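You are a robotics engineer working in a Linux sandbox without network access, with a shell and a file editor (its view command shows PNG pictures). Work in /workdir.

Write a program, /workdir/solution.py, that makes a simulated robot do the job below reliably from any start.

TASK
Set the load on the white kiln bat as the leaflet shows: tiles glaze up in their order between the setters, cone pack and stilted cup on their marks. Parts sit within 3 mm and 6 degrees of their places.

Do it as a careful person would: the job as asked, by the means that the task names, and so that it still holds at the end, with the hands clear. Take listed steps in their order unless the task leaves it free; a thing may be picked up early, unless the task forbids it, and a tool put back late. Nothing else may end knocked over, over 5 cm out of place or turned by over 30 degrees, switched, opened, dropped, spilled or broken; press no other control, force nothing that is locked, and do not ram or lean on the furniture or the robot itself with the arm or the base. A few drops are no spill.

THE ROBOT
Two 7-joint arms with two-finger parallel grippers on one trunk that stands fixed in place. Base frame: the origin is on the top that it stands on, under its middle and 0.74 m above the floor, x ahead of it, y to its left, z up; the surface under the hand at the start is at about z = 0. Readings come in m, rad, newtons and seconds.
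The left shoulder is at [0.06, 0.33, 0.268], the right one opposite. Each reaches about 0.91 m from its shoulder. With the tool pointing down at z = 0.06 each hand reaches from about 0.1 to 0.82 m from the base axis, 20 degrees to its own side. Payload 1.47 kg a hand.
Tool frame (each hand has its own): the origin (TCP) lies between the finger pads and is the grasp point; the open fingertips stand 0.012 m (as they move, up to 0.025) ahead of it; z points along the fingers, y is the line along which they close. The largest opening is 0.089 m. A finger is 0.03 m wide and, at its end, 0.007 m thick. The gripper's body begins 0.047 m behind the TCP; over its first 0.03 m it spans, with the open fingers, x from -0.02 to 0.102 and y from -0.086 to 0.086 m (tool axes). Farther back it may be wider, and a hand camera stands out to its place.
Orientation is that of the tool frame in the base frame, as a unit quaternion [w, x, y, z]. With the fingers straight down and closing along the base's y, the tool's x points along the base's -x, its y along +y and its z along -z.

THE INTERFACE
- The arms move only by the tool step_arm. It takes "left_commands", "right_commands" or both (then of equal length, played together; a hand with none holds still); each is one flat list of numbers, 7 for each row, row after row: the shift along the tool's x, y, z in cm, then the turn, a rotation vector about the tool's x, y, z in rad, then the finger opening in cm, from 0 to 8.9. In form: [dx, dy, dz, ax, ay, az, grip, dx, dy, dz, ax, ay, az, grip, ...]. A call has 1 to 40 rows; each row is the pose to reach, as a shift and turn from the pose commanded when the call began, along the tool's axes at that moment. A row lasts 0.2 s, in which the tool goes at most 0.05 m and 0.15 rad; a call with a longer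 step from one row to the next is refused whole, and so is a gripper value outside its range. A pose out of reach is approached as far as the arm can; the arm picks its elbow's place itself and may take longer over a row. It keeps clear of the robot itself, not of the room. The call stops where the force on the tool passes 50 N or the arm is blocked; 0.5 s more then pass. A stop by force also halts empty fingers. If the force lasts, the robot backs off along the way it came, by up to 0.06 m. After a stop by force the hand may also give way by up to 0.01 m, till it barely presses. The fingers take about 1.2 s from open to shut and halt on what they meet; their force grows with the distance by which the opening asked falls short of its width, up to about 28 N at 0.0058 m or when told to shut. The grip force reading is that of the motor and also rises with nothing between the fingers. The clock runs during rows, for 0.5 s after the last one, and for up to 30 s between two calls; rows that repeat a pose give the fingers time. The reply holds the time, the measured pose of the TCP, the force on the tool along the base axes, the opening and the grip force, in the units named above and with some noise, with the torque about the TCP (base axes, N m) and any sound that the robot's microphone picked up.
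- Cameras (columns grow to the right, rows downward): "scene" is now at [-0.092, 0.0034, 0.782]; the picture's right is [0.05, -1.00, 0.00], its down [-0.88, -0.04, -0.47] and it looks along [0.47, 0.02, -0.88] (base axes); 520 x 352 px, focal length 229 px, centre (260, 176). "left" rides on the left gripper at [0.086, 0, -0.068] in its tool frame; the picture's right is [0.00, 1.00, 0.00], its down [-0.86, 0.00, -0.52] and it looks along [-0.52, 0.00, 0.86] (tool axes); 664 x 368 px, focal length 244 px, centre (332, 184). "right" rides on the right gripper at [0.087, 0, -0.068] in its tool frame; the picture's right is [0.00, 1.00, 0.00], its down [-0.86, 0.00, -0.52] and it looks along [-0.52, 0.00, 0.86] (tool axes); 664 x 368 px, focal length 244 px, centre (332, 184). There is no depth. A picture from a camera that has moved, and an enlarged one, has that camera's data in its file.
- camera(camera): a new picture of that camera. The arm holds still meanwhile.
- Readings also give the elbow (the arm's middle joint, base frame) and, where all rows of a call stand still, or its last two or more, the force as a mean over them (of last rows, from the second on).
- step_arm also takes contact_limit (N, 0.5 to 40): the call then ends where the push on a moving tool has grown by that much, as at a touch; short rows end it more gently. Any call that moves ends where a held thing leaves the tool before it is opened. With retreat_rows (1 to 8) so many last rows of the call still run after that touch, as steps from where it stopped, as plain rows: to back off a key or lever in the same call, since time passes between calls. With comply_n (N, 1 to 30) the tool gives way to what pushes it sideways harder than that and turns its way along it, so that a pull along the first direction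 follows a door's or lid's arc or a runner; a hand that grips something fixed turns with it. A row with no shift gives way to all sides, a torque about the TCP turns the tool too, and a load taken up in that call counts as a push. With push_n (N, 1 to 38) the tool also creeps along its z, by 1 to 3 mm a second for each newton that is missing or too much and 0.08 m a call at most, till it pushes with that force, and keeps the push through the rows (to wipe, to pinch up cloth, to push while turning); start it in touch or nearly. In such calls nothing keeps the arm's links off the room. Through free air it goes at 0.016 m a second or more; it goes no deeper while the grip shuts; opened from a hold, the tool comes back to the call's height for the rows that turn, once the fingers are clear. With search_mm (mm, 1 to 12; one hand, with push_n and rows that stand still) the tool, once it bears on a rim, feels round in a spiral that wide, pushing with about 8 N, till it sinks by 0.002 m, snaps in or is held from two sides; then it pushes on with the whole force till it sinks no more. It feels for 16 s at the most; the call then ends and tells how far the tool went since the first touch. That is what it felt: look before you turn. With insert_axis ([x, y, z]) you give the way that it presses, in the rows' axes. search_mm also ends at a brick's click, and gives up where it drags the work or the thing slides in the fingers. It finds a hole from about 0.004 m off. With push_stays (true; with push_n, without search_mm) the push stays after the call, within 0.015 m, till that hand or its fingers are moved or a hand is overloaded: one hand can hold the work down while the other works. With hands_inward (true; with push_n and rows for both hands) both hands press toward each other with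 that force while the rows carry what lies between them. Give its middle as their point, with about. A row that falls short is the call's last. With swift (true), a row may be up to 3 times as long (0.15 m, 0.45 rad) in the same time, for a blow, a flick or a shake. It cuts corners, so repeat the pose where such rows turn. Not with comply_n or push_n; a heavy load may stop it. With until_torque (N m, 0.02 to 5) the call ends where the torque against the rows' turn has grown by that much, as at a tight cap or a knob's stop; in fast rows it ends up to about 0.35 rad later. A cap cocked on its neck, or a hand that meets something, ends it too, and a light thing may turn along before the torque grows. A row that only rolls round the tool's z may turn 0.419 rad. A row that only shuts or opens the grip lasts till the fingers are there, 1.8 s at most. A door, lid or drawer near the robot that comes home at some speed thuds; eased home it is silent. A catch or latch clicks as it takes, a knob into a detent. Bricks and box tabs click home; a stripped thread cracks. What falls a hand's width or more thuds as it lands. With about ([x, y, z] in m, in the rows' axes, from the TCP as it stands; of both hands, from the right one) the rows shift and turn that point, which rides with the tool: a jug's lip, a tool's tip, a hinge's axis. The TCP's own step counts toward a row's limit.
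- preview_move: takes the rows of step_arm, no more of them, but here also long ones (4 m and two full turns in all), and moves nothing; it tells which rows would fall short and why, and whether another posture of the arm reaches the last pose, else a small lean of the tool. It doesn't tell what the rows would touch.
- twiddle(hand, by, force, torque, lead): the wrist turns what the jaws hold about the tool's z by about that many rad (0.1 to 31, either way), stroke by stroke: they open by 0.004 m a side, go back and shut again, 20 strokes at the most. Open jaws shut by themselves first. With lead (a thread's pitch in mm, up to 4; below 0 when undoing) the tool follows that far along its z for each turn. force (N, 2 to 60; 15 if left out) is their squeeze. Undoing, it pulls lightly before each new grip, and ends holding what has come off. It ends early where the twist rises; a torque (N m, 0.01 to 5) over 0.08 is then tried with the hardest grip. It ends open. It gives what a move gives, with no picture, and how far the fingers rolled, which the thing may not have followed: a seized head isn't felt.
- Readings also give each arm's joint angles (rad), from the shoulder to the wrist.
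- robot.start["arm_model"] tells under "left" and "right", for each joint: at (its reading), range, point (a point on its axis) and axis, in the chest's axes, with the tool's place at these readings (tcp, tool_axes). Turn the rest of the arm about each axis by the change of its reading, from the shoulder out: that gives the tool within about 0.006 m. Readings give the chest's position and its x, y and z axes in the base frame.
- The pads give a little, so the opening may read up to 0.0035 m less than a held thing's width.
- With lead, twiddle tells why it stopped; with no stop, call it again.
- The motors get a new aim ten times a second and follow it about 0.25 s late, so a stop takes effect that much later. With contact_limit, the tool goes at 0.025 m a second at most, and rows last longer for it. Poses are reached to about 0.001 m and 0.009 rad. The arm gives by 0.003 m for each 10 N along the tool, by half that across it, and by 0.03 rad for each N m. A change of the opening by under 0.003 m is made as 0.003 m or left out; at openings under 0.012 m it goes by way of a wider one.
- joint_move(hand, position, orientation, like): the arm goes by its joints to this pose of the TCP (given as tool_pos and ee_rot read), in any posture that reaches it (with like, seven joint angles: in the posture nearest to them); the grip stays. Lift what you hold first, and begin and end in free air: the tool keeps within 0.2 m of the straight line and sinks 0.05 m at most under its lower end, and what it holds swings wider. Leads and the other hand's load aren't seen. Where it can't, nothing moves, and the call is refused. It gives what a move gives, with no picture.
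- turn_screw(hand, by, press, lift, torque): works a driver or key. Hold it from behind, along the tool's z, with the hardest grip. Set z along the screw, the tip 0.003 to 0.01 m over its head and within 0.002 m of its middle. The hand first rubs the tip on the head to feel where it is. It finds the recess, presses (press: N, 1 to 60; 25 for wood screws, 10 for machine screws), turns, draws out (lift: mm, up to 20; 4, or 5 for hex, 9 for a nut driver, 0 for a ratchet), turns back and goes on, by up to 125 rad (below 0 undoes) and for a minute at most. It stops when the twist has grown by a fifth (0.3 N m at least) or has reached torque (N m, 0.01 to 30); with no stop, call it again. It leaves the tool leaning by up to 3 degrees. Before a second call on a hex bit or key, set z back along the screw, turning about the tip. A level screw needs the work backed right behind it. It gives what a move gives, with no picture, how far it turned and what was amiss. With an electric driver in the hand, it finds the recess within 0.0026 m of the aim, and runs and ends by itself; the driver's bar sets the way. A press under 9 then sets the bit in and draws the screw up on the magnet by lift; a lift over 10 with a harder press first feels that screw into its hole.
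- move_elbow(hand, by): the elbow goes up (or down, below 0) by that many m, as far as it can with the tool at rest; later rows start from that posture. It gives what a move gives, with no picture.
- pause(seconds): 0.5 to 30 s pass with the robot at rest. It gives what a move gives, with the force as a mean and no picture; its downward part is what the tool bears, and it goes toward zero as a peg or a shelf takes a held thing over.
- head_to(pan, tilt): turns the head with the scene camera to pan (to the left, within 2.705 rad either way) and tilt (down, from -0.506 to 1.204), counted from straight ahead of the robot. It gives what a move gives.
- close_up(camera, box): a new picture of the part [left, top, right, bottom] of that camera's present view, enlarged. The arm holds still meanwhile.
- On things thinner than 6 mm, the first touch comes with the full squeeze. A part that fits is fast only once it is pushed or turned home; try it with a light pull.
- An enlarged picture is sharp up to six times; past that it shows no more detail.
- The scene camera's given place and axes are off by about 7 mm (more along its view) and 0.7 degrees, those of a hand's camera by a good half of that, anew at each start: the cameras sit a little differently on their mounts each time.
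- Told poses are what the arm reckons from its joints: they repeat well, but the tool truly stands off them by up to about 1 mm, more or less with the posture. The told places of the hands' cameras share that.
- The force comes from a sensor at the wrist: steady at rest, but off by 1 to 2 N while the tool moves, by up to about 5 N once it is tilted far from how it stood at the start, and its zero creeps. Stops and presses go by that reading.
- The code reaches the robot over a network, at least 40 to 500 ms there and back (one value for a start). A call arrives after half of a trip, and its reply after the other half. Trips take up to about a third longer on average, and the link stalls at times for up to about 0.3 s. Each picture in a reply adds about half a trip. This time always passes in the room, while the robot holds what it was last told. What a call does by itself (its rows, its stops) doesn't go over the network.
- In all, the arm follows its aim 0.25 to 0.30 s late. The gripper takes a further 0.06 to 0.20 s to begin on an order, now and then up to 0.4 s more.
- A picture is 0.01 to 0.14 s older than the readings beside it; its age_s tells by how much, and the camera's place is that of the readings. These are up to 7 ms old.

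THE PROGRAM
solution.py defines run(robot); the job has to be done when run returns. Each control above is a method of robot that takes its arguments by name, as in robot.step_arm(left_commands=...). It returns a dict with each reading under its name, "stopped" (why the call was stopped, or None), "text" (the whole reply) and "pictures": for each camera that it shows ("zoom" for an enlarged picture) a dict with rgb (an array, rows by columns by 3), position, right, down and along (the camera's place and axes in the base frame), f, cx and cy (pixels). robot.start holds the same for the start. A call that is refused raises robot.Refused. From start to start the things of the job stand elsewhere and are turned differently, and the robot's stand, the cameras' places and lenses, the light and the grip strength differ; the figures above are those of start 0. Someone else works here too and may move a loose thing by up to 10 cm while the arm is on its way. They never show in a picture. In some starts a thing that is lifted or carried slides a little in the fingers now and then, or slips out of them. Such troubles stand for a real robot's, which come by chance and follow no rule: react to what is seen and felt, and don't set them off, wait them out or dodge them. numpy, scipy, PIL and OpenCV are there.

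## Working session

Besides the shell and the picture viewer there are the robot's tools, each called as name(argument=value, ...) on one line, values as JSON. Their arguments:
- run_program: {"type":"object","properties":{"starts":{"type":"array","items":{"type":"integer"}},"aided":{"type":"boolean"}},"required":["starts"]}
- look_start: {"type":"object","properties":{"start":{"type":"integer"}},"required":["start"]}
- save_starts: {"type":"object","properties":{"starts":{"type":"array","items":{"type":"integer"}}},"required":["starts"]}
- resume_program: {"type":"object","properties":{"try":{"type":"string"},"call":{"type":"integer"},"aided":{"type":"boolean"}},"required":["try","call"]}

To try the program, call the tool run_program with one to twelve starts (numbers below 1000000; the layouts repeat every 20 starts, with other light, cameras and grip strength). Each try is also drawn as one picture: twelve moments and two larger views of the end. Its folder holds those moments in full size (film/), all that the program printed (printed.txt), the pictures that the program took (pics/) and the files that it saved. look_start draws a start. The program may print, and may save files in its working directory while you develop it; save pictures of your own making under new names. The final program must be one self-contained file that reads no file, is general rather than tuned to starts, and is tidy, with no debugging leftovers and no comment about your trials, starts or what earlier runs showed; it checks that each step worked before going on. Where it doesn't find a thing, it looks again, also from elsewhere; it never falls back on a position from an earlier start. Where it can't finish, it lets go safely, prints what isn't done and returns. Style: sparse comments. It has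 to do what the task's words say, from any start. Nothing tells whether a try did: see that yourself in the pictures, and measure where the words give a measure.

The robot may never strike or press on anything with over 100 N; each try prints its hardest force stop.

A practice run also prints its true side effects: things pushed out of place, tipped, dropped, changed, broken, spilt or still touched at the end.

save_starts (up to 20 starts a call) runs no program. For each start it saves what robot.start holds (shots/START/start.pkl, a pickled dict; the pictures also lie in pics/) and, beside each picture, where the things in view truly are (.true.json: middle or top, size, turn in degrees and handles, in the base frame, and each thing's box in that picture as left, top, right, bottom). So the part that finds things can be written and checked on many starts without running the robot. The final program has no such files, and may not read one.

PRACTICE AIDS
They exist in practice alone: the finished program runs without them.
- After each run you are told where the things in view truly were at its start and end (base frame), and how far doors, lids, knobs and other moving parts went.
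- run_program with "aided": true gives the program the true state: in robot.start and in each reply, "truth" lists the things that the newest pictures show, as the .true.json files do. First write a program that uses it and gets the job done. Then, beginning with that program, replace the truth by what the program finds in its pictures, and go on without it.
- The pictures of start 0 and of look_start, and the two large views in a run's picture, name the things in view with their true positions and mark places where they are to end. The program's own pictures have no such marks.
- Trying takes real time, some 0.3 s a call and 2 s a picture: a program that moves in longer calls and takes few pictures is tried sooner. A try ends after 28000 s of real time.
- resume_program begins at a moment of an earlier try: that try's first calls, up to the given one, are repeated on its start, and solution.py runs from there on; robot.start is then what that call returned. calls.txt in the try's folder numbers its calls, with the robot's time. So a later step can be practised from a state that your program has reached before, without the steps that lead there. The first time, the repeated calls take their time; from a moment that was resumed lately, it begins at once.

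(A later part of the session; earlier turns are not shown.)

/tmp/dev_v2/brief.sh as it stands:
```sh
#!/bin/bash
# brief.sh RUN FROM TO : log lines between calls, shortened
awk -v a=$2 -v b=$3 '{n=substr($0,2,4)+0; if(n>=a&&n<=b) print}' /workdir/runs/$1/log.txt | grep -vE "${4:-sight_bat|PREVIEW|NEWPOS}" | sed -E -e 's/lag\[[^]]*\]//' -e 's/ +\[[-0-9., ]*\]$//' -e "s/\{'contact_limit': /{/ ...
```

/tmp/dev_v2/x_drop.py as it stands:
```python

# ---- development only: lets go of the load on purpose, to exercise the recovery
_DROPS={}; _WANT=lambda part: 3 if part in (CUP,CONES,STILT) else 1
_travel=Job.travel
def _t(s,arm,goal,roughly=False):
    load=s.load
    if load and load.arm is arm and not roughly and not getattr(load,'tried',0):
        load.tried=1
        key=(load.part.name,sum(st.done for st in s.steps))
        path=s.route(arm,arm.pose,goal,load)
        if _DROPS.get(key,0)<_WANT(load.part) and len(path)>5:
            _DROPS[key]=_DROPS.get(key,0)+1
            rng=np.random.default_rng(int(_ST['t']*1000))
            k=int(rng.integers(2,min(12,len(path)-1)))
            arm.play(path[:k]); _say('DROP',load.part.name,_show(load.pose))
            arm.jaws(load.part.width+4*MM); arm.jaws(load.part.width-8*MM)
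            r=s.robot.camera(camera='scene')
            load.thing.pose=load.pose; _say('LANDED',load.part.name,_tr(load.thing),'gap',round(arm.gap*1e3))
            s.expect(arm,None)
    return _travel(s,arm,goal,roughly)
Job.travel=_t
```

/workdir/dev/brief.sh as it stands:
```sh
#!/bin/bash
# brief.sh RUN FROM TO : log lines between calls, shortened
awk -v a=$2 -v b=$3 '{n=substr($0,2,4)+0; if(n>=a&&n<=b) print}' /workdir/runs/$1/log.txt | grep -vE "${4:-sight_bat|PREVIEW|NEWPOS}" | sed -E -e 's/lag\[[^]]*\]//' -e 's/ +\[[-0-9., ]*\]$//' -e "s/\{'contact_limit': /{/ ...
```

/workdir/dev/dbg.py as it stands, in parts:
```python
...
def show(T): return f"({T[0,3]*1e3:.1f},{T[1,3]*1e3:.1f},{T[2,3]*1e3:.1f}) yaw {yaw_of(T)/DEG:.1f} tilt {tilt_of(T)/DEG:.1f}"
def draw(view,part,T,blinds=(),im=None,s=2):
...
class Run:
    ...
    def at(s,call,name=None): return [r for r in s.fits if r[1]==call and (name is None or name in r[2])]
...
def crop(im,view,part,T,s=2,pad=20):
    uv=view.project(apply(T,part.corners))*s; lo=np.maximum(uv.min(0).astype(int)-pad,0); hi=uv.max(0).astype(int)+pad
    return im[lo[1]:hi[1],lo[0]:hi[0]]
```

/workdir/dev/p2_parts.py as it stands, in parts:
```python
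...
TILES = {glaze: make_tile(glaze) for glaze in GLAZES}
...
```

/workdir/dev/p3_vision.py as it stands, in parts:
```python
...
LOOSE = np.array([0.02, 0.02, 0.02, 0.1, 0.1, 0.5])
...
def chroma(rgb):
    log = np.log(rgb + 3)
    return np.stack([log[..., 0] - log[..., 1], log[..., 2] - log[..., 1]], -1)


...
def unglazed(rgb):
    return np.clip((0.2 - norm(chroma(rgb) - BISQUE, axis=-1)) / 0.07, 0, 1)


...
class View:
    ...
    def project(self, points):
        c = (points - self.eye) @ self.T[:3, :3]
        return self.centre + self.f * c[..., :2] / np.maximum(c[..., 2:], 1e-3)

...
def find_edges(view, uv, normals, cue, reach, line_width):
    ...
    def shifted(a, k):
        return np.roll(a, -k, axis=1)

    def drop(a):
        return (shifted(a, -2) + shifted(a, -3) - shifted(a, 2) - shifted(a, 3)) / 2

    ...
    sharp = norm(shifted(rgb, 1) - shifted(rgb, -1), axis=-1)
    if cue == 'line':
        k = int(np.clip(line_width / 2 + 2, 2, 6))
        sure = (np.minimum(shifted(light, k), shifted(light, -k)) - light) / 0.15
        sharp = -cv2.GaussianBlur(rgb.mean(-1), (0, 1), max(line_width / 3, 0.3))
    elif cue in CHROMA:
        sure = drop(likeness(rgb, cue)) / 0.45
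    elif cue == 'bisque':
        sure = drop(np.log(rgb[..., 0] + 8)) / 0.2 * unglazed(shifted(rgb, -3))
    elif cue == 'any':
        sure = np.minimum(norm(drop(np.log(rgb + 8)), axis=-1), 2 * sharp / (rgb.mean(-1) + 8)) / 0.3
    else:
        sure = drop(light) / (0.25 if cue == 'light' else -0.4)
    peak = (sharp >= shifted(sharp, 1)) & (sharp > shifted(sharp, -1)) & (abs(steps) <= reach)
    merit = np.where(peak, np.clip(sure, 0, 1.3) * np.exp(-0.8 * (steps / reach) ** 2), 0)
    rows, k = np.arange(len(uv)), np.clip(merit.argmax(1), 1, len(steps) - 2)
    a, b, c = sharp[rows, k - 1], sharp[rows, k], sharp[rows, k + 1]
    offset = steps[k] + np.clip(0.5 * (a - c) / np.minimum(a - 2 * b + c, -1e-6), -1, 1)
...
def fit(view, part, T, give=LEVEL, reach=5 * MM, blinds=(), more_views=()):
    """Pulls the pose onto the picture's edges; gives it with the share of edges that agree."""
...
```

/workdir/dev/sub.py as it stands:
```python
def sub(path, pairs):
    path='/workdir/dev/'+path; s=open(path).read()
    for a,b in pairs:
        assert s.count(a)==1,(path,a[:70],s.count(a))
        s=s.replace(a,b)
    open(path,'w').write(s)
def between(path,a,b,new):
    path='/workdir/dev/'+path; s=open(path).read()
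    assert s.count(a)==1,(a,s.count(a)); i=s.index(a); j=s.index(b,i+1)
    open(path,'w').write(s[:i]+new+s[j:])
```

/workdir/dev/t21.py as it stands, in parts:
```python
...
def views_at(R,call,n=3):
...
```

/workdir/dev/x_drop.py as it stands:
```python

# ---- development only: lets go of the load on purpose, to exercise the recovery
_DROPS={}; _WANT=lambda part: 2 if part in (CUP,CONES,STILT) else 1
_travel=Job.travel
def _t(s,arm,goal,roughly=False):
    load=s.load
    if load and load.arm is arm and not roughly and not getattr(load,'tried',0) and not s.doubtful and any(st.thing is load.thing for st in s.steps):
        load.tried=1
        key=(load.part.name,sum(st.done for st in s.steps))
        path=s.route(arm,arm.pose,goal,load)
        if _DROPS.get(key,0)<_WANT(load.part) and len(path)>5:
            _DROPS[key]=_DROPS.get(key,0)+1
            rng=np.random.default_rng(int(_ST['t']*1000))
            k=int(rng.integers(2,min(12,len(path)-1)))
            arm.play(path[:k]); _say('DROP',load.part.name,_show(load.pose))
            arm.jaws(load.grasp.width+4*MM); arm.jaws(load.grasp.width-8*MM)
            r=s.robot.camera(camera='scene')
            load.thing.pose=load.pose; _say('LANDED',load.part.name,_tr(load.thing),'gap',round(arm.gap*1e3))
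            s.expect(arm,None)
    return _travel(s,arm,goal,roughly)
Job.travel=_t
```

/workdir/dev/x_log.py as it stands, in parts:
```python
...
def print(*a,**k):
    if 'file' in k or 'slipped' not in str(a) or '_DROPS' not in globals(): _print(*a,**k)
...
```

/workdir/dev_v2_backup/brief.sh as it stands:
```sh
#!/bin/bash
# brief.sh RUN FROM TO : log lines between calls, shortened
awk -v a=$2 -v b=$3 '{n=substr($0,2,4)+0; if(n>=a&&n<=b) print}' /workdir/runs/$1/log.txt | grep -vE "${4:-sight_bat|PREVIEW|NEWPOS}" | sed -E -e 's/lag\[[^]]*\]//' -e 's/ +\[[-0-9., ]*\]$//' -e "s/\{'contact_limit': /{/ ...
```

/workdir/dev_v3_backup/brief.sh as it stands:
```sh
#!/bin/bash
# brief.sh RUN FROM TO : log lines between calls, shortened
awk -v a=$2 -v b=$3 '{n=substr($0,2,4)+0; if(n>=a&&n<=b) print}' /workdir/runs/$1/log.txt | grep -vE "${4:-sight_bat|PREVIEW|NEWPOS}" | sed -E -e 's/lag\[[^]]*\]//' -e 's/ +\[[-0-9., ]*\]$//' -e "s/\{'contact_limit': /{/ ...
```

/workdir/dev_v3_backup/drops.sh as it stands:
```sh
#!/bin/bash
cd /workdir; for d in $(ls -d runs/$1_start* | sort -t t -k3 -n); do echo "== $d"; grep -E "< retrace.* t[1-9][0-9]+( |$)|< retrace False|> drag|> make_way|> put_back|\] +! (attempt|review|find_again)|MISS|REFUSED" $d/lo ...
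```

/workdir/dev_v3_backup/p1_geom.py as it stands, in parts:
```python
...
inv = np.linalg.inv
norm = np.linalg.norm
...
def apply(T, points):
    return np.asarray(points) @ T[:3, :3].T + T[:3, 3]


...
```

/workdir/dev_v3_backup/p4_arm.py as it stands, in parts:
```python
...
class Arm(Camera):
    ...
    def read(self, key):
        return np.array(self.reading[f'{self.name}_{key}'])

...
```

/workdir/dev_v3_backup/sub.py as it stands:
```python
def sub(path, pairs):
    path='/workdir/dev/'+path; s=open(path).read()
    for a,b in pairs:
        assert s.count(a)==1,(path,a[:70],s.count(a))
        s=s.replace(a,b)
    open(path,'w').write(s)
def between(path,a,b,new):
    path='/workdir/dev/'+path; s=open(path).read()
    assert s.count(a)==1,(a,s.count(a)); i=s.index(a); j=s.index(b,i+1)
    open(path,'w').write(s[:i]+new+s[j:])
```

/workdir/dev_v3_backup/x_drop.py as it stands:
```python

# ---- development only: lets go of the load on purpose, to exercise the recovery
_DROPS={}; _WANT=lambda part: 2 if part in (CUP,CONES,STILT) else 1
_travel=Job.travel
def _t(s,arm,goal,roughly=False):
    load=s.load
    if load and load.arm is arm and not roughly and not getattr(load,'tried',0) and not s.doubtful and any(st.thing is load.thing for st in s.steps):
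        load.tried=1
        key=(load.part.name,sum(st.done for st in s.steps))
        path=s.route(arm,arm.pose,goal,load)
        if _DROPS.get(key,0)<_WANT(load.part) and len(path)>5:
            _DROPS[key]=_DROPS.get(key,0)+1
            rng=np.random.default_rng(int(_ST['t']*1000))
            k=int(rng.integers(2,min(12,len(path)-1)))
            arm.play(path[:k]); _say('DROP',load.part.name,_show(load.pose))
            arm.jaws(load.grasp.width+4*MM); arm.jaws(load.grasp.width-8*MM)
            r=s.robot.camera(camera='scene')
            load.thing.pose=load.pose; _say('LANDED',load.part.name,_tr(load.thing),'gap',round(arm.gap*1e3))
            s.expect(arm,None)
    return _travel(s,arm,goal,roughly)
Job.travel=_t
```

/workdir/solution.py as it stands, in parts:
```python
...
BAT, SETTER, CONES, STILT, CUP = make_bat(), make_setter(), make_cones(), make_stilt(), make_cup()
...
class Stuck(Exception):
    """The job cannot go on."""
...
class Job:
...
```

```bash
cd /workdir; cat > /tmp/q.py <<'E'
import sys; sys.path.insert(0,'/workdir/dev'); __name__='x'
exec(open('/workdir/dev/t21.py').read())
R=Run('022_start3'); part=TILES['yellow']; ims=[]
T=[r for r in R.at(96,'yellow')][-1][-1][0]
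for c in (83,87,89,91):
    v=views_at(R,c,1)[0]; F,q=fit(v,part,T,LOOSE)
    uv=v.project(apply(T,np.array([[0,0,0.]]))).astype(int)[0]; p=v.rgb[uv[1]-2:uv[1]+3,uv[0]-2:uv[0]+3].mean((0,1))
    print(c,show(F),round(q,2),p,chroma(p),apply(inv(T),v.eye))
    ims.append(cv2.resize(crop(draw(v,part,T),v,part,T),(330,330)))
cv2.imwrite('/tmp/a.png',np.hstack(ims)[...,::-1])
E
python3 /tmp/q.py;  dev/brief.sh 022_start3 249 300 "sight_bat" 170
```

```text
83 (310.6,-39.6,58.4) yaw -45.8 tilt 90.4 0.37 [130.87 100.71  74.24] [ 0.26 -0.29] [ 0.    0.08 -0.12]
87 (305.1,-43.6,53.4) yaw -45.7 tilt 89.8 1.0 [177.08 142.7  107.11] [ 0.21 -0.28] [0.09 0.18 0.02]
89 (303.8,-44.3,50.7) yaw -46.0 tilt 89.2 0.36 [143.53 113.89  88.66] [ 0.23 -0.24] [-0.01  0.18 -0.09]
91 (303.9,-42.8,53.0) yaw -46.2 tilt 89.6 0.97 [182.11 145.02  79.99] [ 0.22 -0.58] [-0.09  0.18  0.04]
249 < measure  setter(302.7,76.0,100.0 y89.0)q0.99,0.24,0.99 TRUE[302, 76, 117] y-91.0 t0 
249 < inspect  SEAT setter(-54.6,0.5,72.0 y179.8) err 0.6mm 0.2deg 
249 FLIPPING
249 > set_aside pink tile(442.3,59.0,20.0 y-0.8) [25 items]
249 > approach pink tile(442.3,59.0,20.0 y-0.8) [25 items]
251 r 17r->(442.2,53.3,106.3 y89.2 t60.2)  gap66.5 
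253 < measure  pink tile(441.9,57.7,20.0 y-0.8)q0.96,0.94,0.53,0.48 TRUE[442, 59, 26] y-91.0 t0 
253 < approach plan(right c15.2 G(-5.7,0.0,26.3 y0.0 t60.2) o66,66 (441.9,51.9,46.3 y89.2 t60.2)->(268.2,-204.6,42.7 y139.0 t29.8))  cpu1.6
254 r 17r->(441.9,51.9,46.3 y89.2 t60.2)  gap66.5  {5}
255 r 2r->(441.6,51.7,46.4 y89.4 t60.0)  gap50.0    
257 r 6r->(441.5,51.7,66.5 y89.3 t60.0)  gap50.0    
257 < pick  q0.72,0.80 grip[0.3, -0.0, -0.2, -0.1, -0.2, -0.2] bias[-0.2, 0.1, 1.0, -0.0, 1.1, -0.2] 
258 r 26r->(268.1,-204.5,78.0 y139.0 t30.0)  gap50.0 
259 < regauge  q0.89,0.90 free[2.3, 0.4, 0.3, 0.0, -2.5, -0.0] used[2.3, 0.4, 0.3, 0.0, -2.5, -0.0](287.2,-222.4,68.5 y136.6 t87.2) TRUE[284, -219, 69] y-43.0 t87 
260 r 8r->(268.4,-204.1,56.1 y139.0 t32.5)  gap50.0  {4}  
261 r 13r->(268.4,-204.1,38.1 y139.0 t32.5)  gap50.0  {3} STOP row 10 (right hand): the force on the tool changed by as much as was asked; the
261 < lower -0.0000  
262 r 2r->(268.3,-203.9,44.1 y139.1 t32.4)  gap66.1    
263 r 9r->(268.4,-203.8,104.0 y139.1 t32.8)  gap66.1    
264 < measure  pink tile(289.4,-222.7,36.6 y139.0 t88.0)q0.93 TRUE[285, -218, 37] y-53.0 t90 
264 < set_aside True  cpu1.8
264 > set_aside pink tile(289.4,-222.7,36.6 y139.0 t88.0) [8 items]
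264 > approach pink tile(289.4,-222.7,36.6 y139.0 t88.0) [8 items]
265 PREVIEW right hand would fall short: row 25, 26, 27, 28, 29, 30, 31, 32, 33, 34, 35, 36, 37, 38, 39, 40 (row 25: joint 7 at its end (1 is at the shoulder); short by 0
266 PREVIEW right hand would fall short: row 30, 31, 32, 33, 34, 35, 36, 37, 38, 39, 40 (row 30: the arm would meet the other arm; short by 0.068 m and 0.14 rad; no clear
269 r 36r->(300.3,-232.2,101.8 y-40.8 t31.8)  gap66.1 
271 < measure  pink tile(290.6,-223.0,35.8 y141.4 t86.5)q0.85 TRUE[285, -218, 37] y-53.0 t90 
271 < set_aside False  cpu1.4
271 > recover
272 r 8r->(300.2,-231.9,161.2 y-40.6 t31.8)  gap66.1    
272 > right pink tile(290.6,-223.0,35.8 y141.4 t86.5)
272 > set_aside pink tile(290.6,-223.0,35.8 y141.4 t86.5) [8 items]
272 > approach pink tile(290.6,-223.0,35.8 y141.4 t86.5) [8 items]
273 r 25r->(350.7,-574.8,320.0 y51.6)  gap66.1 
274 PREVIEW left hand would fall short: row 10, 11, 12 (row 10: joint 1, 2 at its end (1 is at the shoulder); short by 0.008 m and 0.0 rad; another posture of the arm rea
276 r 24r->(270.9,-206.2,103.1 y139.7 t26.4)  gap66.1 
278 < measure  pink tile(289.1,-222.9,36.9 y143.4 t89.6)q0.99 TRUE[285, -218, 37] y-53.0 t90 
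278 < approach plan(right c14.8 G(-5.7,0.0,26.3 y0.0 t60.2) o66,66 (269.4,-205.7,42.8 y139.0 t29.4)->(304.5,-50.7,54.3 y134.2 t60.2))  cpu2.0
279 r 18r->(269.4,-205.7,42.8 y139.0 t29.4)  gap66.1  {5}
280 r 2r->(269.1,-205.6,42.4 y139.1 t29.4)  gap50.0    
282 r 6r->(269.1,-205.6,62.5 y139.1 t29.5)  gap50.0    
282 < pick  q0.90,0.90 grip[-0.0, 0.4, -0.6, 0.1, -0.5, -0.1] bias[-0.0, -0.0, 0.0, 0.0, 0.0, -0.0] 
283 r 20r->(304.6,-50.3,89.9 y134.4 t59.6)  gap50.0 
284 < regauge  q0.37,0.28,0.31,0.36,0.33,0.39,0.40,0.31,0.37,0.40,0.39,0.40, free[4.0, 0.0, -2.2, 0.0, -6.5, -0.0] used[12.6, 0.0, -1.2, 0.0, -7.8, 0.0](292.3,-37.3,61.0 
285 r 5r->(310.6,-56.5,93.3 y134.4 t51.8)  gap50.0    
286 < regauge  q0.99,0.46 free[4.7, -0.2, -0.2, 0.0, 0.9, -0.0] used[4.7, -0.2, -0.2, 0.0, 0.9, -0.0](297.1,-43.4,63.0 y134.2 t0.7) TRUE[296, -42, 70] y-46.0 t2 
287 r 3r->(314.0,-60.3,93.2 y134.4 t52.7)  gap50.0    
288 < regauge  q0.98,0.98 free[-0.1, 0.2, -0.3, -0.0, -0.0, 0.1] used[0.0, 0.2, -0.5, -0.0, -0.0, 0.1](300.5,-46.2,62.6 y134.2 t0.5) TRUE[300, -45, 70] y-46.0 t2 
289 r 8r->(314.2,-60.1,70.7 y134.3 t52.7)  gap50.0  {4}  
290 r 12r->(314.2,-60.1,52.7 y134.3 t52.7)  gap50.0  {3} STOP row 10 (right hand): the force on the tool changed by as much as was asked; the
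290 < lower -0.0008  
291 r 2r->(314.0,-60.3,57.9 y134.5 t52.7)  gap66.1    
292 r 8r->(314.0,-60.3,117.9 y134.5 t52.7)  gap66.1    
293 < measure  pink tile(300.7,-46.6,28.0 y134.5)q0.90,0.52,0.85,0.85 TRUE[300, -46, 34] y-46.0 t0 
293 < set_aside True  cpu2.8
293 > review
295 r 41r->(309.1,-4.7,240.0 y-37.7)  gap88.9 
297 < measure  setter(302.8,75.9,100.0 y89.1)q0.99,0.99 TRUE[302, 76, 117] y-91.0 t0 
297 < inspect  SEAT setter(-55.1,0.3,72.0 y179.8) err 0.4mm 0.2deg 
297 > attempt pink tile step
297 > approach pink tile(300.7,-46.6,28.0 y134.5) [(302.4,75.8,136.0 y-90.7)]
298 r 28r->(350.7,-574.8,320.0 y51.6)  gap88.9 
300 l 35r->(300.7,-46.6,112.6 y-135.5)  gap66.1 
```

View /tmp/a.png

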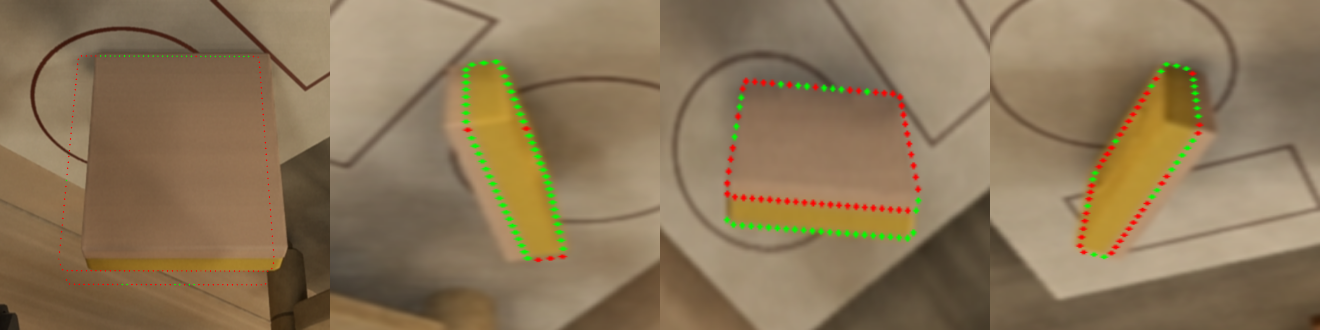

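```bash
cd /workdir/dev; python3 - <<'E'
from sub import *
sub('p3_vision.py',[("""        sure = drop(np.log(rgb[..., 0] + 8)) / 0.2 * unglazed(shifted(rgb, -3))
""","""        contrast = np.maximum(drop(np.log(rgb[..., 0] + 8)) / 0.2, norm(drop(chroma(rgb)), axis=-1) / 0.12)
        sure = contrast * unglazed(shifted(rgb, -3))
""")])
E
python3 t21.py; python3 /tmp/q.py
```

```text
021_start1 576 ['(328.6,129.0,30.1) yaw -90.0 tilt 165.0', '(328.0,129.0,34.9) yaw -90.0 tilt 150.0', '(326.5,131.3,30.1) yaw -80.0 tilt 165.0']
   (326.4,131.3,33.4) yaw -0.4 tilt 156.4 0.98 [324.07 130.94  27.9 ] [[0.324, 0.13, 0.028]] 5.1 2.8
021_start17 576 ['(357.0,103.8,30.1) yaw -140.0 tilt 165.0', '(356.8,102.0,30.1) yaw 130.0 tilt 165.0', '(358.0,105.0,24.0) yaw -140.0 tilt 180.0']
   (356.4,103.4,29.1) yaw -143.1 tilt 170.5 0.93 [357.18 104.01  23.22] [[0.357, 0.104, 0.023]] 5.1 2.8
021_start18 576 ['(363.0,199.0,24.0) yaw 20.0 tilt 180.0', '(363.0,199.0,24.0) yaw 110.0 tilt 180.0', '(363.0,199.0,24.0) yaw 110.0 tilt 180.0']
   (361.9,198.9,29.8) yaw -76.2 tilt 169.2 0.98 [361.56 197.83  23.87] [[0.362, 0.197, 0.023]] 5.1 2.7
83 (305.1,-48.0,49.1) yaw -46.0 tilt 90.2 0.96 [130.87 100.71  74.24] [ 0.26 -0.29] [ 0.    0.08 -0.12]
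87 (305.1,-43.6,53.4) yaw -45.7 tilt 89.8 1.0 [177.08 142.7  107.11] [ 0.21 -0.28] [0.09 0.18 0.02]
89 (304.7,-41.7,55.3) yaw -46.7 tilt 88.9 0.9 [143.53 113.89  88.66] [ 0.23 -0.24] [-0.01  0.18 -0.09]
91 (303.9,-42.8,53.0) yaw -46.2 tilt 89.6 0.97 [182.11 145.02  79.99] [ 0.22 -0.58] [-0.09  0.18  0.04]
```

View /tmp/a.png

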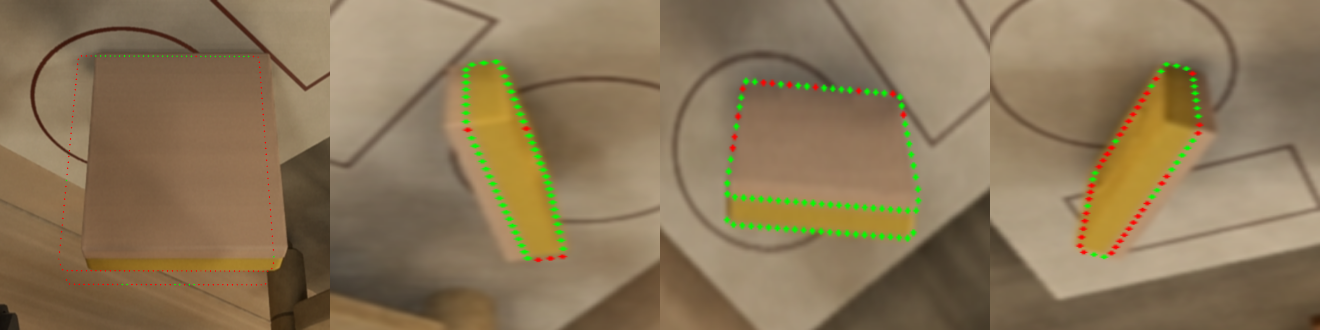

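```bash
cd /workdir; cat > dev/x_drop2.py <<'E'
_WANT=lambda part: 2 if part in (TILES['green'],TILES['pink']) else 0
_att=Job.attempt
def _a(s,step):
    if step.part is CONES: raise Stuck('test over')
    return _att(s,step)
Job.attempt=_a
E
sed -i 's/k=int(rng.integers(2,min(12,len(path)-1)))/k=int(rng.integers(globals().get("_K0",2),max(min(12,len(path)-1),globals().get("_K0",2)+1)))/' dev/x_drop.py; echo "_K0=6" >> dev/x_drop2.py
cat dev/p[0-9]_*.py dev/x_log.py dev/x_drop.py dev/x_drop2.py > solution.py; python3 -m py_compile solution.py
```

```text
(no output)
```

run_program(starts=[1,17,18,9], aided=true)

```text
start 1: the program ran to its end; ended at 1137 s after 494 calls; force stops 0; side effects: none; picture: runs/023_start1/film.png
truly, at the start (base frame, m): test kiln bat middle [0.249, 0.021, 0.022], turned -84.0 degrees; blue unfired tile middle [0.401, -0.083, 0.026], turned -84.0 degrees; tile setter middle [0.208, 0.258, 0.035], turned -80.0 degrees; yellow unfired tile middle [0.393, -0.004, 0.026], turned -84.0 degrees; tile setter middle [0.336, 0.282, 0.035], turned -90.0 degrees; green unfired tile middle [0.376, 0.155, 0.026], turned -84.0 degrees; tile setter middle [0.259, -0.219, 0.035], turned -79.0 degrees; pink unfired tile middle [0.384, 0.076, 0.026], turned -84.0 degrees; witness cone pack middle [0.421, -0.167, 0.041], turned -84.0 degrees; three point stilt middle [0.352, -0.174, 0.02], turned -84.0 degrees; teal unfired cup middle [0.407, -0.254, 0.036], turned -84.0 degrees; kiln load leaflet middle [0.59, 0.046, 0.133], turned -91.0 degrees; kiln load ware board middle [0.301, 0.027, 0.01], turned -84.0 degrees; teal t-shirt middle [0.268, -0.465, 0.035], its own corners (two of the hem, then the upper outer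 ends) [[0.188, -0.459, 0.002], [0.267, -0.439, 0.001], [0.286, -0.563, 0.001], [0.208, -0.391, 0.003]], the middle of its top edge [0.361, -0.517, 0.002], 18% lying open
truly, at the end (base frame, m): test kiln bat middle [0.249, 0.021, 0.022], turned -84.0 degrees; blue unfired tile middle [0.243, 0.075, 0.034], turned -84.0 degrees; tile setter middle [0.244, 0.076, 0.045], turned -84.0 degrees; yellow unfired tile middle [0.243, 0.075, 0.07], turned -84.0 degrees; tile setter middle [0.244, 0.075, 0.081], turned -84.0 degrees; green unfired tile middle [0.243, 0.076, 0.106], turned 96.0 degrees; tile setter middle [0.244, 0.076, 0.117], turned -84.0 degrees; pink unfired tile middle [0.243, 0.076, 0.142], turned -84.0 degrees; witness cone pack middle [0.421, -0.167, 0.041], turned -84.0 degrees; three point stilt middle [0.352, -0.174, 0.02], turned -84.0 degrees; teal unfired cup middle [0.407, -0.254, 0.036], turned -84.0 degrees; blue towel middle [0.327, 0.491, 0.019], its own corners [[0.384, 0.573, 0.001], [0.434, 0.426, 0.002], [0.338, 0.416, 0.029], [0.213, 0.531, 0.001]], 25% lying open; teal t-shirt middle [0.268, -0.465, 0.035], its own corners (two of the hem, then the upper outer ends) [[0.188, -0.459, 0.002], [0.267, -0.439, 0.001], [0.286, -0.563, 0.001], [0.208, -0.391, 0.003]], the middle of its top edge [0.361, -0.517, 0.002], 18% lying open; folded teal t-shirt middle [0.105, -0.718, 0.031], turned -89.0 degrees; folded teal t-shirt middle [0.114, -0.713, 0.01], turned -91.0 degrees
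At the green tile: the left arm stopped: it fell short.
At the green tile: the left arm stopped: it fell short.
At the green tile: the green tile is not where it was.
At the green tile: the left arm stopped: it fell short.
At the green tile: the left arm stopped: it fell short.
Stopped: test over.
Not done: cone pack, stilt, cup.
calls 494 sim 1137s real 660s

start 17: the program ran to its end; ended at 560 s after 290 calls; force stops 0; side effects: none; picture: runs/023_start17/film.png
truly, at the start (base frame, m): test kiln bat middle [0.25, 0.015, 0.022], turned -91.0 degrees; blue unfired tile middle [0.387, -0.108, 0.026], turned -91.0 degrees; tile setter middle [0.238, 0.255, 0.035], turned -87.0 degrees; yellow unfired tile middle [0.389, -0.028, 0.026], turned -91.0 degrees; tile setter middle [0.38, 0.304, 0.035], turned 20.0 degrees; green unfired tile middle [0.392, 0.132, 0.026], turned -91.0 degrees; tile setter middle [0.229, -0.225, 0.035], turned -86.0 degrees; pink unfired tile middle [0.39, 0.052, 0.026], turned -91.0 degrees; witness cone pack middle [0.393, -0.175, 0.041], turned -5.0 degrees; three point stilt middle [0.327, -0.192, 0.02], turned -91.0 degrees; teal unfired cup middle [0.388, -0.286, 0.036], turned 44.0 degrees; kiln load leaflet middle [0.554, -0.002, 0.133], turned -91.0 degrees; kiln load ware board middle [0.302, 0.014, 0.01], turned -91.0 degrees; teal t-shirt middle [0.268, -0.465, 0.035], its own corners (two of the hem, then the upper outer ends) [[0.188, -0.459, 0.002], [0.267, -0.439, 0.001], [0.286, -0.563, 0.001], [0.208, -0.391, 0.003]], the middle of its top edge [0.361, -0.517, 0.002], 18% lying open; blue towel middle [0.327, 0.491, 0.019], its own corners [[0.384, 0.573, 0.001], [0.434, 0.426, 0.002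], [0.338, 0.416, 0.029], [0.213, 0.531, 0.001]], 25% lying open
truly, at the end (base frame, m): test kiln bat middle [0.25, 0.015, 0.022], turned -91.0 degrees; tile setter middle [0.251, 0.07, 0.045], turned -91.0 degrees; yellow unfired tile middle [0.25, 0.069, 0.07], turned -91.0 degrees; tile setter middle [0.251, 0.069, 0.081], turned -91.0 degrees; green unfired tile middle [0.251, 0.069, 0.106], turned -92.0 degrees; tile setter middle [0.251, 0.068, 0.117], turned -92.0 degrees; pink unfired tile middle [0.251, 0.068, 0.142], turned -91.0 degrees; witness cone pack middle [0.393, -0.175, 0.041], turned -5.0 degrees; three point stilt middle [0.327, -0.192, 0.02], turned -91.0 degrees; teal unfired cup middle [0.388, -0.286, 0.036], turned 44.0 degrees; blue towel middle [0.327, 0.491, 0.019], its own corners [[0.384, 0.573, 0.001], [0.434, 0.426, 0.002], [0.338, 0.416, 0.029], [0.213, 0.531, 0.001]], 25% lying open; teal t-shirt middle [0.268, -0.465, 0.035], its own corners (two of the hem, then the upper outer ends) [[0.188, -0.459, 0.002], [0.267, -0.439, 0.001], [0.286, -0.563, 0.001], [0.208, -0.391, 0.003]], the middle of its top edge [0.361, -0.517, 0.002], 18% lying open; folded teal t-shirt middle [0.105, -0.718, 0.031], turned -89.0 degrees; folded teal t-shirt middle [0.114, -0.713, 0.01], turned -91.0 degrees
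At the setter: the setter is not where it was.
Stopped: test over.
Not done: cone pack, stilt, cup.
calls 290 sim 560s real 248s

start 18: the program ran to its end; ended at 714 s after 358 calls; force stops 0; side effects: none; picture: runs/023_start18/film.png
truly, at the start (base frame, m): test kiln bat middle [0.233, 0.12, 0.022], turned -88.0 degrees; blue unfired tile middle [0.377, 0.005, 0.026], turned -88.0 degrees; tile setter middle [0.208, 0.359, 0.035], turned -84.0 degrees; yellow unfired tile middle [0.374, 0.085, 0.026], turned -88.0 degrees; tile setter middle [0.338, 0.414, 0.035], turned 27.0 degrees; green unfired tile middle [0.368, 0.245, 0.026], turned -88.0 degrees; tile setter middle [0.225, -0.121, 0.035], turned -83.0 degrees; pink unfired tile middle [0.371, 0.165, 0.026], turned -88.0 degrees; witness cone pack middle [0.39, -0.08, 0.041], turned -88.0 degrees; three point stilt middle [0.321, -0.082, 0.02], turned -88.0 degrees; teal unfired cup middle [0.382, -0.166, 0.036], turned -82.0 degrees; kiln load leaflet middle [0.576, 0.212, 0.133], turned -88.0 degrees; blue towel middle [0.327, 0.591, 0.019], its own corners [[0.384, 0.673, 0.001], [0.434, 0.526, 0.002], [0.338, 0.516, 0.029], [0.213, 0.631, 0.001]], 25% lying open; kiln load ware board middle [0.285, 0.122, 0.01], turned -88.0 degrees
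truly, at the end (base frame, m): test kiln bat middle [0.233, 0.12, 0.022], turned -88.0 degrees; blue unfired tile middle [0.23, 0.174, 0.034], turned -88.0 degrees; tile setter middle [0.23, 0.174, 0.045], turned 92.0 degrees; yellow unfired tile middle [0.23, 0.175, 0.07], turned -89.0 degrees; tile setter middle [0.23, 0.174, 0.081], turned -89.0 degrees; green unfired tile middle [0.231, 0.174, 0.106], turned -88.0 degrees; tile setter middle [0.231, 0.175, 0.117], turned -88.0 degrees; pink unfired tile middle [0.23, 0.174, 0.142], turned -88.0 degrees; witness cone pack middle [0.39, -0.08, 0.041], turned -88.0 degrees; three point stilt middle [0.321, -0.082, 0.02], turned -88.0 degrees; teal unfired cup middle [0.382, -0.166, 0.036], turned -82.0 degrees; blue towel middle [0.327, 0.591, 0.019], its own corners [[0.384, 0.673, 0.001], [0.434, 0.526, 0.002], [0.338, 0.516, 0.029], [0.213, 0.631, 0.001]], 25% lying open; teal t-shirt middle [0.268, -0.365, 0.035], its own corners (two of the hem, then the upper outer ends) [[0.188, -0.359, 0.002], [0.267, -0.339, 0.001], [0.286, -0.463, 0.001], [0.208, -0.292, 0.003]], the middle of its top edge [0.361, -0.417, 0.002], 18% lying open; folded teal t-shirt middle [0.105, -0.618, 0.031], turned -89.0 degrees; folded teal t-shirt middle [0.113, -0.613, 0.01], turned -91.0 degrees
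At the setter: the left arm stopped: stopped in row 14 (left hand): the force on the tool changed by as much as was a.
Stopped: test over.
Not done: cone pack, stilt, cup.
calls 358 sim 714s real 318s

start 9: the program ran to its end; ended at 843 s after 380 calls; force stops 0; side effects: none; picture: runs/023_start9/film.png
truly, at the start (base frame, m): test kiln bat middle [0.258, 0.031, 0.022], turned -88.0 degrees; blue unfired tile middle [0.403, -0.083, 0.026], turned -88.0 degrees; tile setter middle [0.224, 0.236, 0.035], turned 27.0 degrees; yellow unfired tile middle [0.4, -0.003, 0.026], turned -88.0 degrees; tile setter middle [0.363, 0.285, 0.035], turned -94.0 degrees; green unfired tile middle [0.394, 0.156, 0.026], turned -88.0 degrees; tile setter middle [0.251, -0.209, 0.035], turned -83.0 degrees; pink unfired tile middle [0.397, 0.076, 0.026], turned -88.0 degrees; witness cone pack middle [0.416, -0.168, 0.041], turned -88.0 degrees; three point stilt middle [0.347, -0.17, 0.02], turned -88.0 degrees; teal unfired cup middle [0.388, -0.264, 0.036], turned 152.0 degrees; kiln load ware board middle [0.31, 0.033, 0.01], turned -88.0 degrees; kiln load leaflet middle [0.581, -0.04, 0.133], turned -93.0 degrees; teal t-shirt middle [0.268, -0.465, 0.035], its own corners (two of the hem, then the upper outer ends) [[0.188, -0.459, 0.002], [0.267, -0.439, 0.001], [0.286, -0.563, 0.001], [0.208, -0.392, 0.003]], the middle of its top edge [0.361, -0.517, 0.002], 18% lying open
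truly, at the end (base frame, m): test kiln bat middle [0.258, 0.031, 0.022], turned -88.0 degrees; blue unfired tile middle [0.256, 0.086, 0.034], turned -88.0 degrees; tile setter middle [0.257, 0.087, 0.045], turned 92.0 degrees; yellow unfired tile middle [0.256, 0.087, 0.07], turned -88.0 degrees; tile setter middle [0.257, 0.085, 0.081], turned -88.0 degrees; green unfired tile middle [0.257, 0.085, 0.106], turned -178.0 degrees; tile setter middle [0.256, 0.085, 0.117], turned -88.0 degrees; pink unfired tile middle [0.256, 0.086, 0.142], turned -88.0 degrees; witness cone pack middle [0.416, -0.168, 0.041], turned -88.0 degrees; three point stilt middle [0.347, -0.17, 0.02], turned -88.0 degrees; teal unfired cup middle [0.388, -0.264, 0.036], turned 152.0 degrees; blue towel middle [0.327, 0.491, 0.019], its own corners [[0.384, 0.573, 0.001], [0.434, 0.426, 0.002], [0.338, 0.416, 0.029], [0.213, 0.531, 0.001]], 25% lying open; teal t-shirt middle [0.268, -0.465, 0.035], its own corners (two of the hem, then the upper outer ends) [[0.188, -0.459, 0.002], [0.267, -0.439, 0.001], [0.286, -0.563, 0.001], [0.208, -0.392, 0.003]], the middle of its top edge [0.361, -0.517, 0.002], 18% lying open; folded teal t-shirt middle [0.105, -0.718, 0.031], turned -89.0 degrees; folded teal t-shirt middle [0.113, -0.713, 0.01], turned -91.0 degrees
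At the green tile: the fingers did not close on the green tile.
Stopped: test over.
Not done: cone pack, stilt, cup.
calls 380 sim 843s real 408s
```

```bash
cd /workdir; for s in 1 17 18 9; do echo == $s; grep -E "LANDED|> right|< set_aside|> drag|< approach.* t[1-9][0-9]\.|! (attempt|right)|MISS|NEWPOS.*(blue|yellow|setter)" runs/023_start$s/log.txt | sed -E -e 's/^\[ *([0-9]+) +[0-9.]+\] */\1 /' -e 's/ t0\.0\)/)/g' -e 's/SEAT[^M]*//' -e 's/\.[0-9]([,) ])/\1/g' -e 's/ cpu.*//' -e 's/G\([^)]*\) o[0-9,]* //' | grep -vE "NEWPOS.*\[2[3-5][0-9], (6[89]|7[0-9]|8[4-7]|17[3-6]), (34|45|70|81|117)\]" | cut -c1-130; done
```

```text
== 1
108 LANDED green tile  TRUE[329, 110, 27] y-83 t159 gap 42
108 ! attempt Mishap('the green tile slipped out of the fingers')
116 > right green tile(331,111,34 y-83 t25)
116 < set_aside False  
116 < set_aside False  
120 < approach plan(left c3 (335,111,44 y7 t20)->(335,282,36 y-0)) 
133 < set_aside True 
133 > right green tile(335,282,24 y179 t0)
133 < set_aside False  
137 < approach plan(left c15 (335,287,38 y-89 t60)->(335,262,42 y-90 t29))  
148 < set_aside True 
148 > right green tile(336,280,37 y-88 t89)
153 < approach plan(left c14 (336,306,43 y89 t29)->(252,-50,54 y51 t60))  
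158 ! right Mishap('the left arm stopped: it fell short')
173 ! attempt Mishap('the green tile is not where it was')
181 > right green tile(336,51,33 y-83 t26)
181 < set_aside False  
181 < set_aside False  
185 < approach plan(left c3 (340,52,44 y6 t21)->(335,282,36 y-0)) 
196 < set_aside True 
196 > right green tile(335,283,24 y179 t0)
196 < set_aside False  
200 < approach plan(left c14 (335,288,38 y-90 t60)->(335,262,42 y-90 t29))  
214 < set_aside True 
214 > right green tile(336,283,37 y-81 t89)
219 < approach plan(left c14 (337,309,43 y88 t29)->(252,-50,54 y51 t60))  
229 ! right Mishap('the left arm stopped: it fell short')
247 LANDED green tile  TRUE[236, -46, 34] y75 t180 gap 42
247 ! attempt Mishap('the green tile slipped out of the fingers')
255 > right green tile(235,-45,41 y-105 t4)
255 < set_aside False  
261 < approach plan(left c19 (240,-47,54 y166 t59)->(335,262,42 y-90 t29)) 
272 < set_aside True 
272 > right green tile(335,277,37 y-84 t89)
277 < approach plan(left c14 (336,304,43 y88 t29)->(252,-50,54 y51 t60))  
287 ! right Mishap('the left arm stopped: it fell short')
343 LANDED pink tile  TRUE[333, 68, 27] y-82 t159 gap 42
343 ! attempt Mishap('the pink tile slipped out of the fingers')
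351 > right pink tile(335,69,34 y8 t25)
351 < set_aside False  
351 < set_aside False 
355 < approach plan(left c4 (337,69,48 y8 t4)->(257,-218,39 y11 t14)) 
366 < set_aside True 
366 > right pink tile(260,-218,24 y-168 t0)
366 < set_aside False  
375 < approach plan(right c21 (262,-226,37 y101 t60)->(225,246,42 y-34 t29)) 
389 < set_aside True 
389 > right pink tile(214,254,36 y-37 t89)
391 < set_aside False 
395 < approach plan(right c8 (225,246,42 y-34 t30)->(263,-238,42 y-79 t29)) 
407 < set_aside True 
407 > right pink tile(260,-223,36 y-83 t89)
415 < approach plan(right c26 (255,-196,51 y100 t30)->(257,-59,54 y96 t60)) 
426 < set_aside True 
443 LANDED pink tile  TRUE[257, -42, 34] y-90 t0 gap 42
443 ! attempt Mishap('the pink tile slipped out of the fingers')
464 ! attempt Mishap('the pink tile slipped out of the fingers')
== 17
81 NEWPOS tile setter [349, 266, 35] 17 tilt 0
83 ! attempt Mishap('the setter is not where it was')
125 LANDED green tile  TRUE[331, 96, 29] y-91 t28 gap 42
125 ! attempt Mishap('the green tile slipped out of the fingers')
133 > right green tile(328,95,23 y88 t27)
137 < approach plan(left c4 (340,94,45 y-1 t27)->(349,265,36 y17)) 
148 < set_aside True 
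164 LANDED green tile  TRUE[341, 227, 18] y-76 t0 gap 42
164 ! attempt Mishap('the green tile slipped out of the fingers')
222 LANDED pink tile  TRUE[344, 53, 18] y-92 t0 gap 42
222 ! attempt Mishap('the pink tile slipped out of the fingers')
238 < approach plan(left c4 (346,52,39 y-1 t14)->(250,67,163 y-91 t14))  
246 LANDED pink tile  TRUE[336, 52, 27] y-97 t22 gap 42
246 ! attempt Mishap('the pink tile slipped out of the fingers')
254 > right pink tile(334,50,24 y83 t29)
258 < approach plan(left c3 (342,51,48 y-6 t7)->(228,-224,39 y4 t14)) 
269 < set_aside True 
== 18
46 ! attempt Mishap('the blue tile slipped out of the fingers')
54 > right blue tile(366,28,17 y93 t14)
58 < approach plan(right c1 (366,36,42 y94 t15)->(235,52,52 y92)) 
69 < set_aside True 
96 < approach plan(left c11 (207,361,63 y96 t25)->(230,172,73 y-87 t25))  
137 NEWPOS tile setter [332, 356, 35] 25 tilt 0
137 ! attempt Mishap('the left arm stopped: stopped in row 14 (left hand): the force on the tool changed by as much as was a')
170 LANDED green tile  TRUE[318, 212, 27] y-82 t20 gap 42
170 ! attempt Mishap('the green tile slipped out of the fingers')
178 > right green tile(315,210,20 y8 t19)
182 < approach plan(left c5 (324,211,44 y8 t20)->(331,355,36 y25)) 
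193 < set_aside True 
209 LANDED green tile  TRUE[306, 273, 26] y-77 t19 gap 42
209 ! attempt Mishap('the green tile slipped out of the fingers')
217 > right green tile(305,270,20 y102 t19)
221 < approach plan(left c2 (304,278,47 y102 t5)->(332,354,39 y115 t14)) 
232 < set_aside True 
283 LANDED pink tile  TRUE[347, 169, 25] y-73 t14 gap 42
283 ! attempt Mishap('the pink tile slipped out of the fingers')
291 > right pink tile(347,168,17 y17 t6)
299 < approach plan(right c2 (343,169,47 y17 t3)->(227,-120,39 y7 t14)) 
312 < set_aside True 
327 LANDED pink tile  TRUE[238, -71, 18] y-82 t0 gap 42
327 ! attempt Mishap('the pink tile slipped out of the fingers')
== 9
73 ! attempt Mishap('the yellow tile slipped out of the fingers')
81 > right yellow tile(355,48,35 y94 t30)
81 < set_aside False  
85 < approach plan(right c8 (353,49,50 y-175 t30)->(240,-37,58 y-178 t29)) 
100 < set_aside True 
100 > right yellow tile(257,-37,52 y-4 t89)
105 < approach plan(left c14 (283,-37,59 y1 t29)->(256,-40,54 y47 t60))  
116 < set_aside True  
165 LANDED green tile  TRUE[358, 117, 28] y-124 t154 gap 42
165 ! attempt Mishap('the green tile slipped out of the fingers')
175 > right green tile(356,117,34 y56 t25)
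175 < set_aside False  
179 < approach plan(left c10 (354,118,49 y-33 t33)->(364,305,42 y-93 t29)) 
190 < set_aside True 
190 > right green tile(364,291,37 y-84 t89)
194 < approach plan(left c14 (362,264,43 y-94 t30)->(363,291,38 y-93 t60))  
205 < set_aside True  
214 ! attempt Mishap('the fingers did not close on the green tile')
232 LANDED green tile  TRUE[271, 229, 18] y177 t0 gap 42
232 ! attempt Mishap('the green tile slipped out of the fingers')
292 LANDED pink tile  TRUE[376, 70, 26] y-87 t20 gap 42
292 ! attempt Mishap('the pink tile slipped out of the fingers')
300 > right pink tile(378,69,17 y2 t12)
308 < approach plan(left c3 (371,69,49 y2 t6)->(366,285,40 y-3 t25)) 
319 < set_aside True 
334 LANDED pink tile  TRUE[328, 181, 26] y-91 t21 gap 42
334 ! attempt Mishap('the pink tile slipped out of the fingers')
342 > right pink tile(328,177,18 y88 t13)
346 < approach plan(left c2 (328,187,44 y88 t21)->(363,285,36 y86)) 
357 < set_aside True 
```

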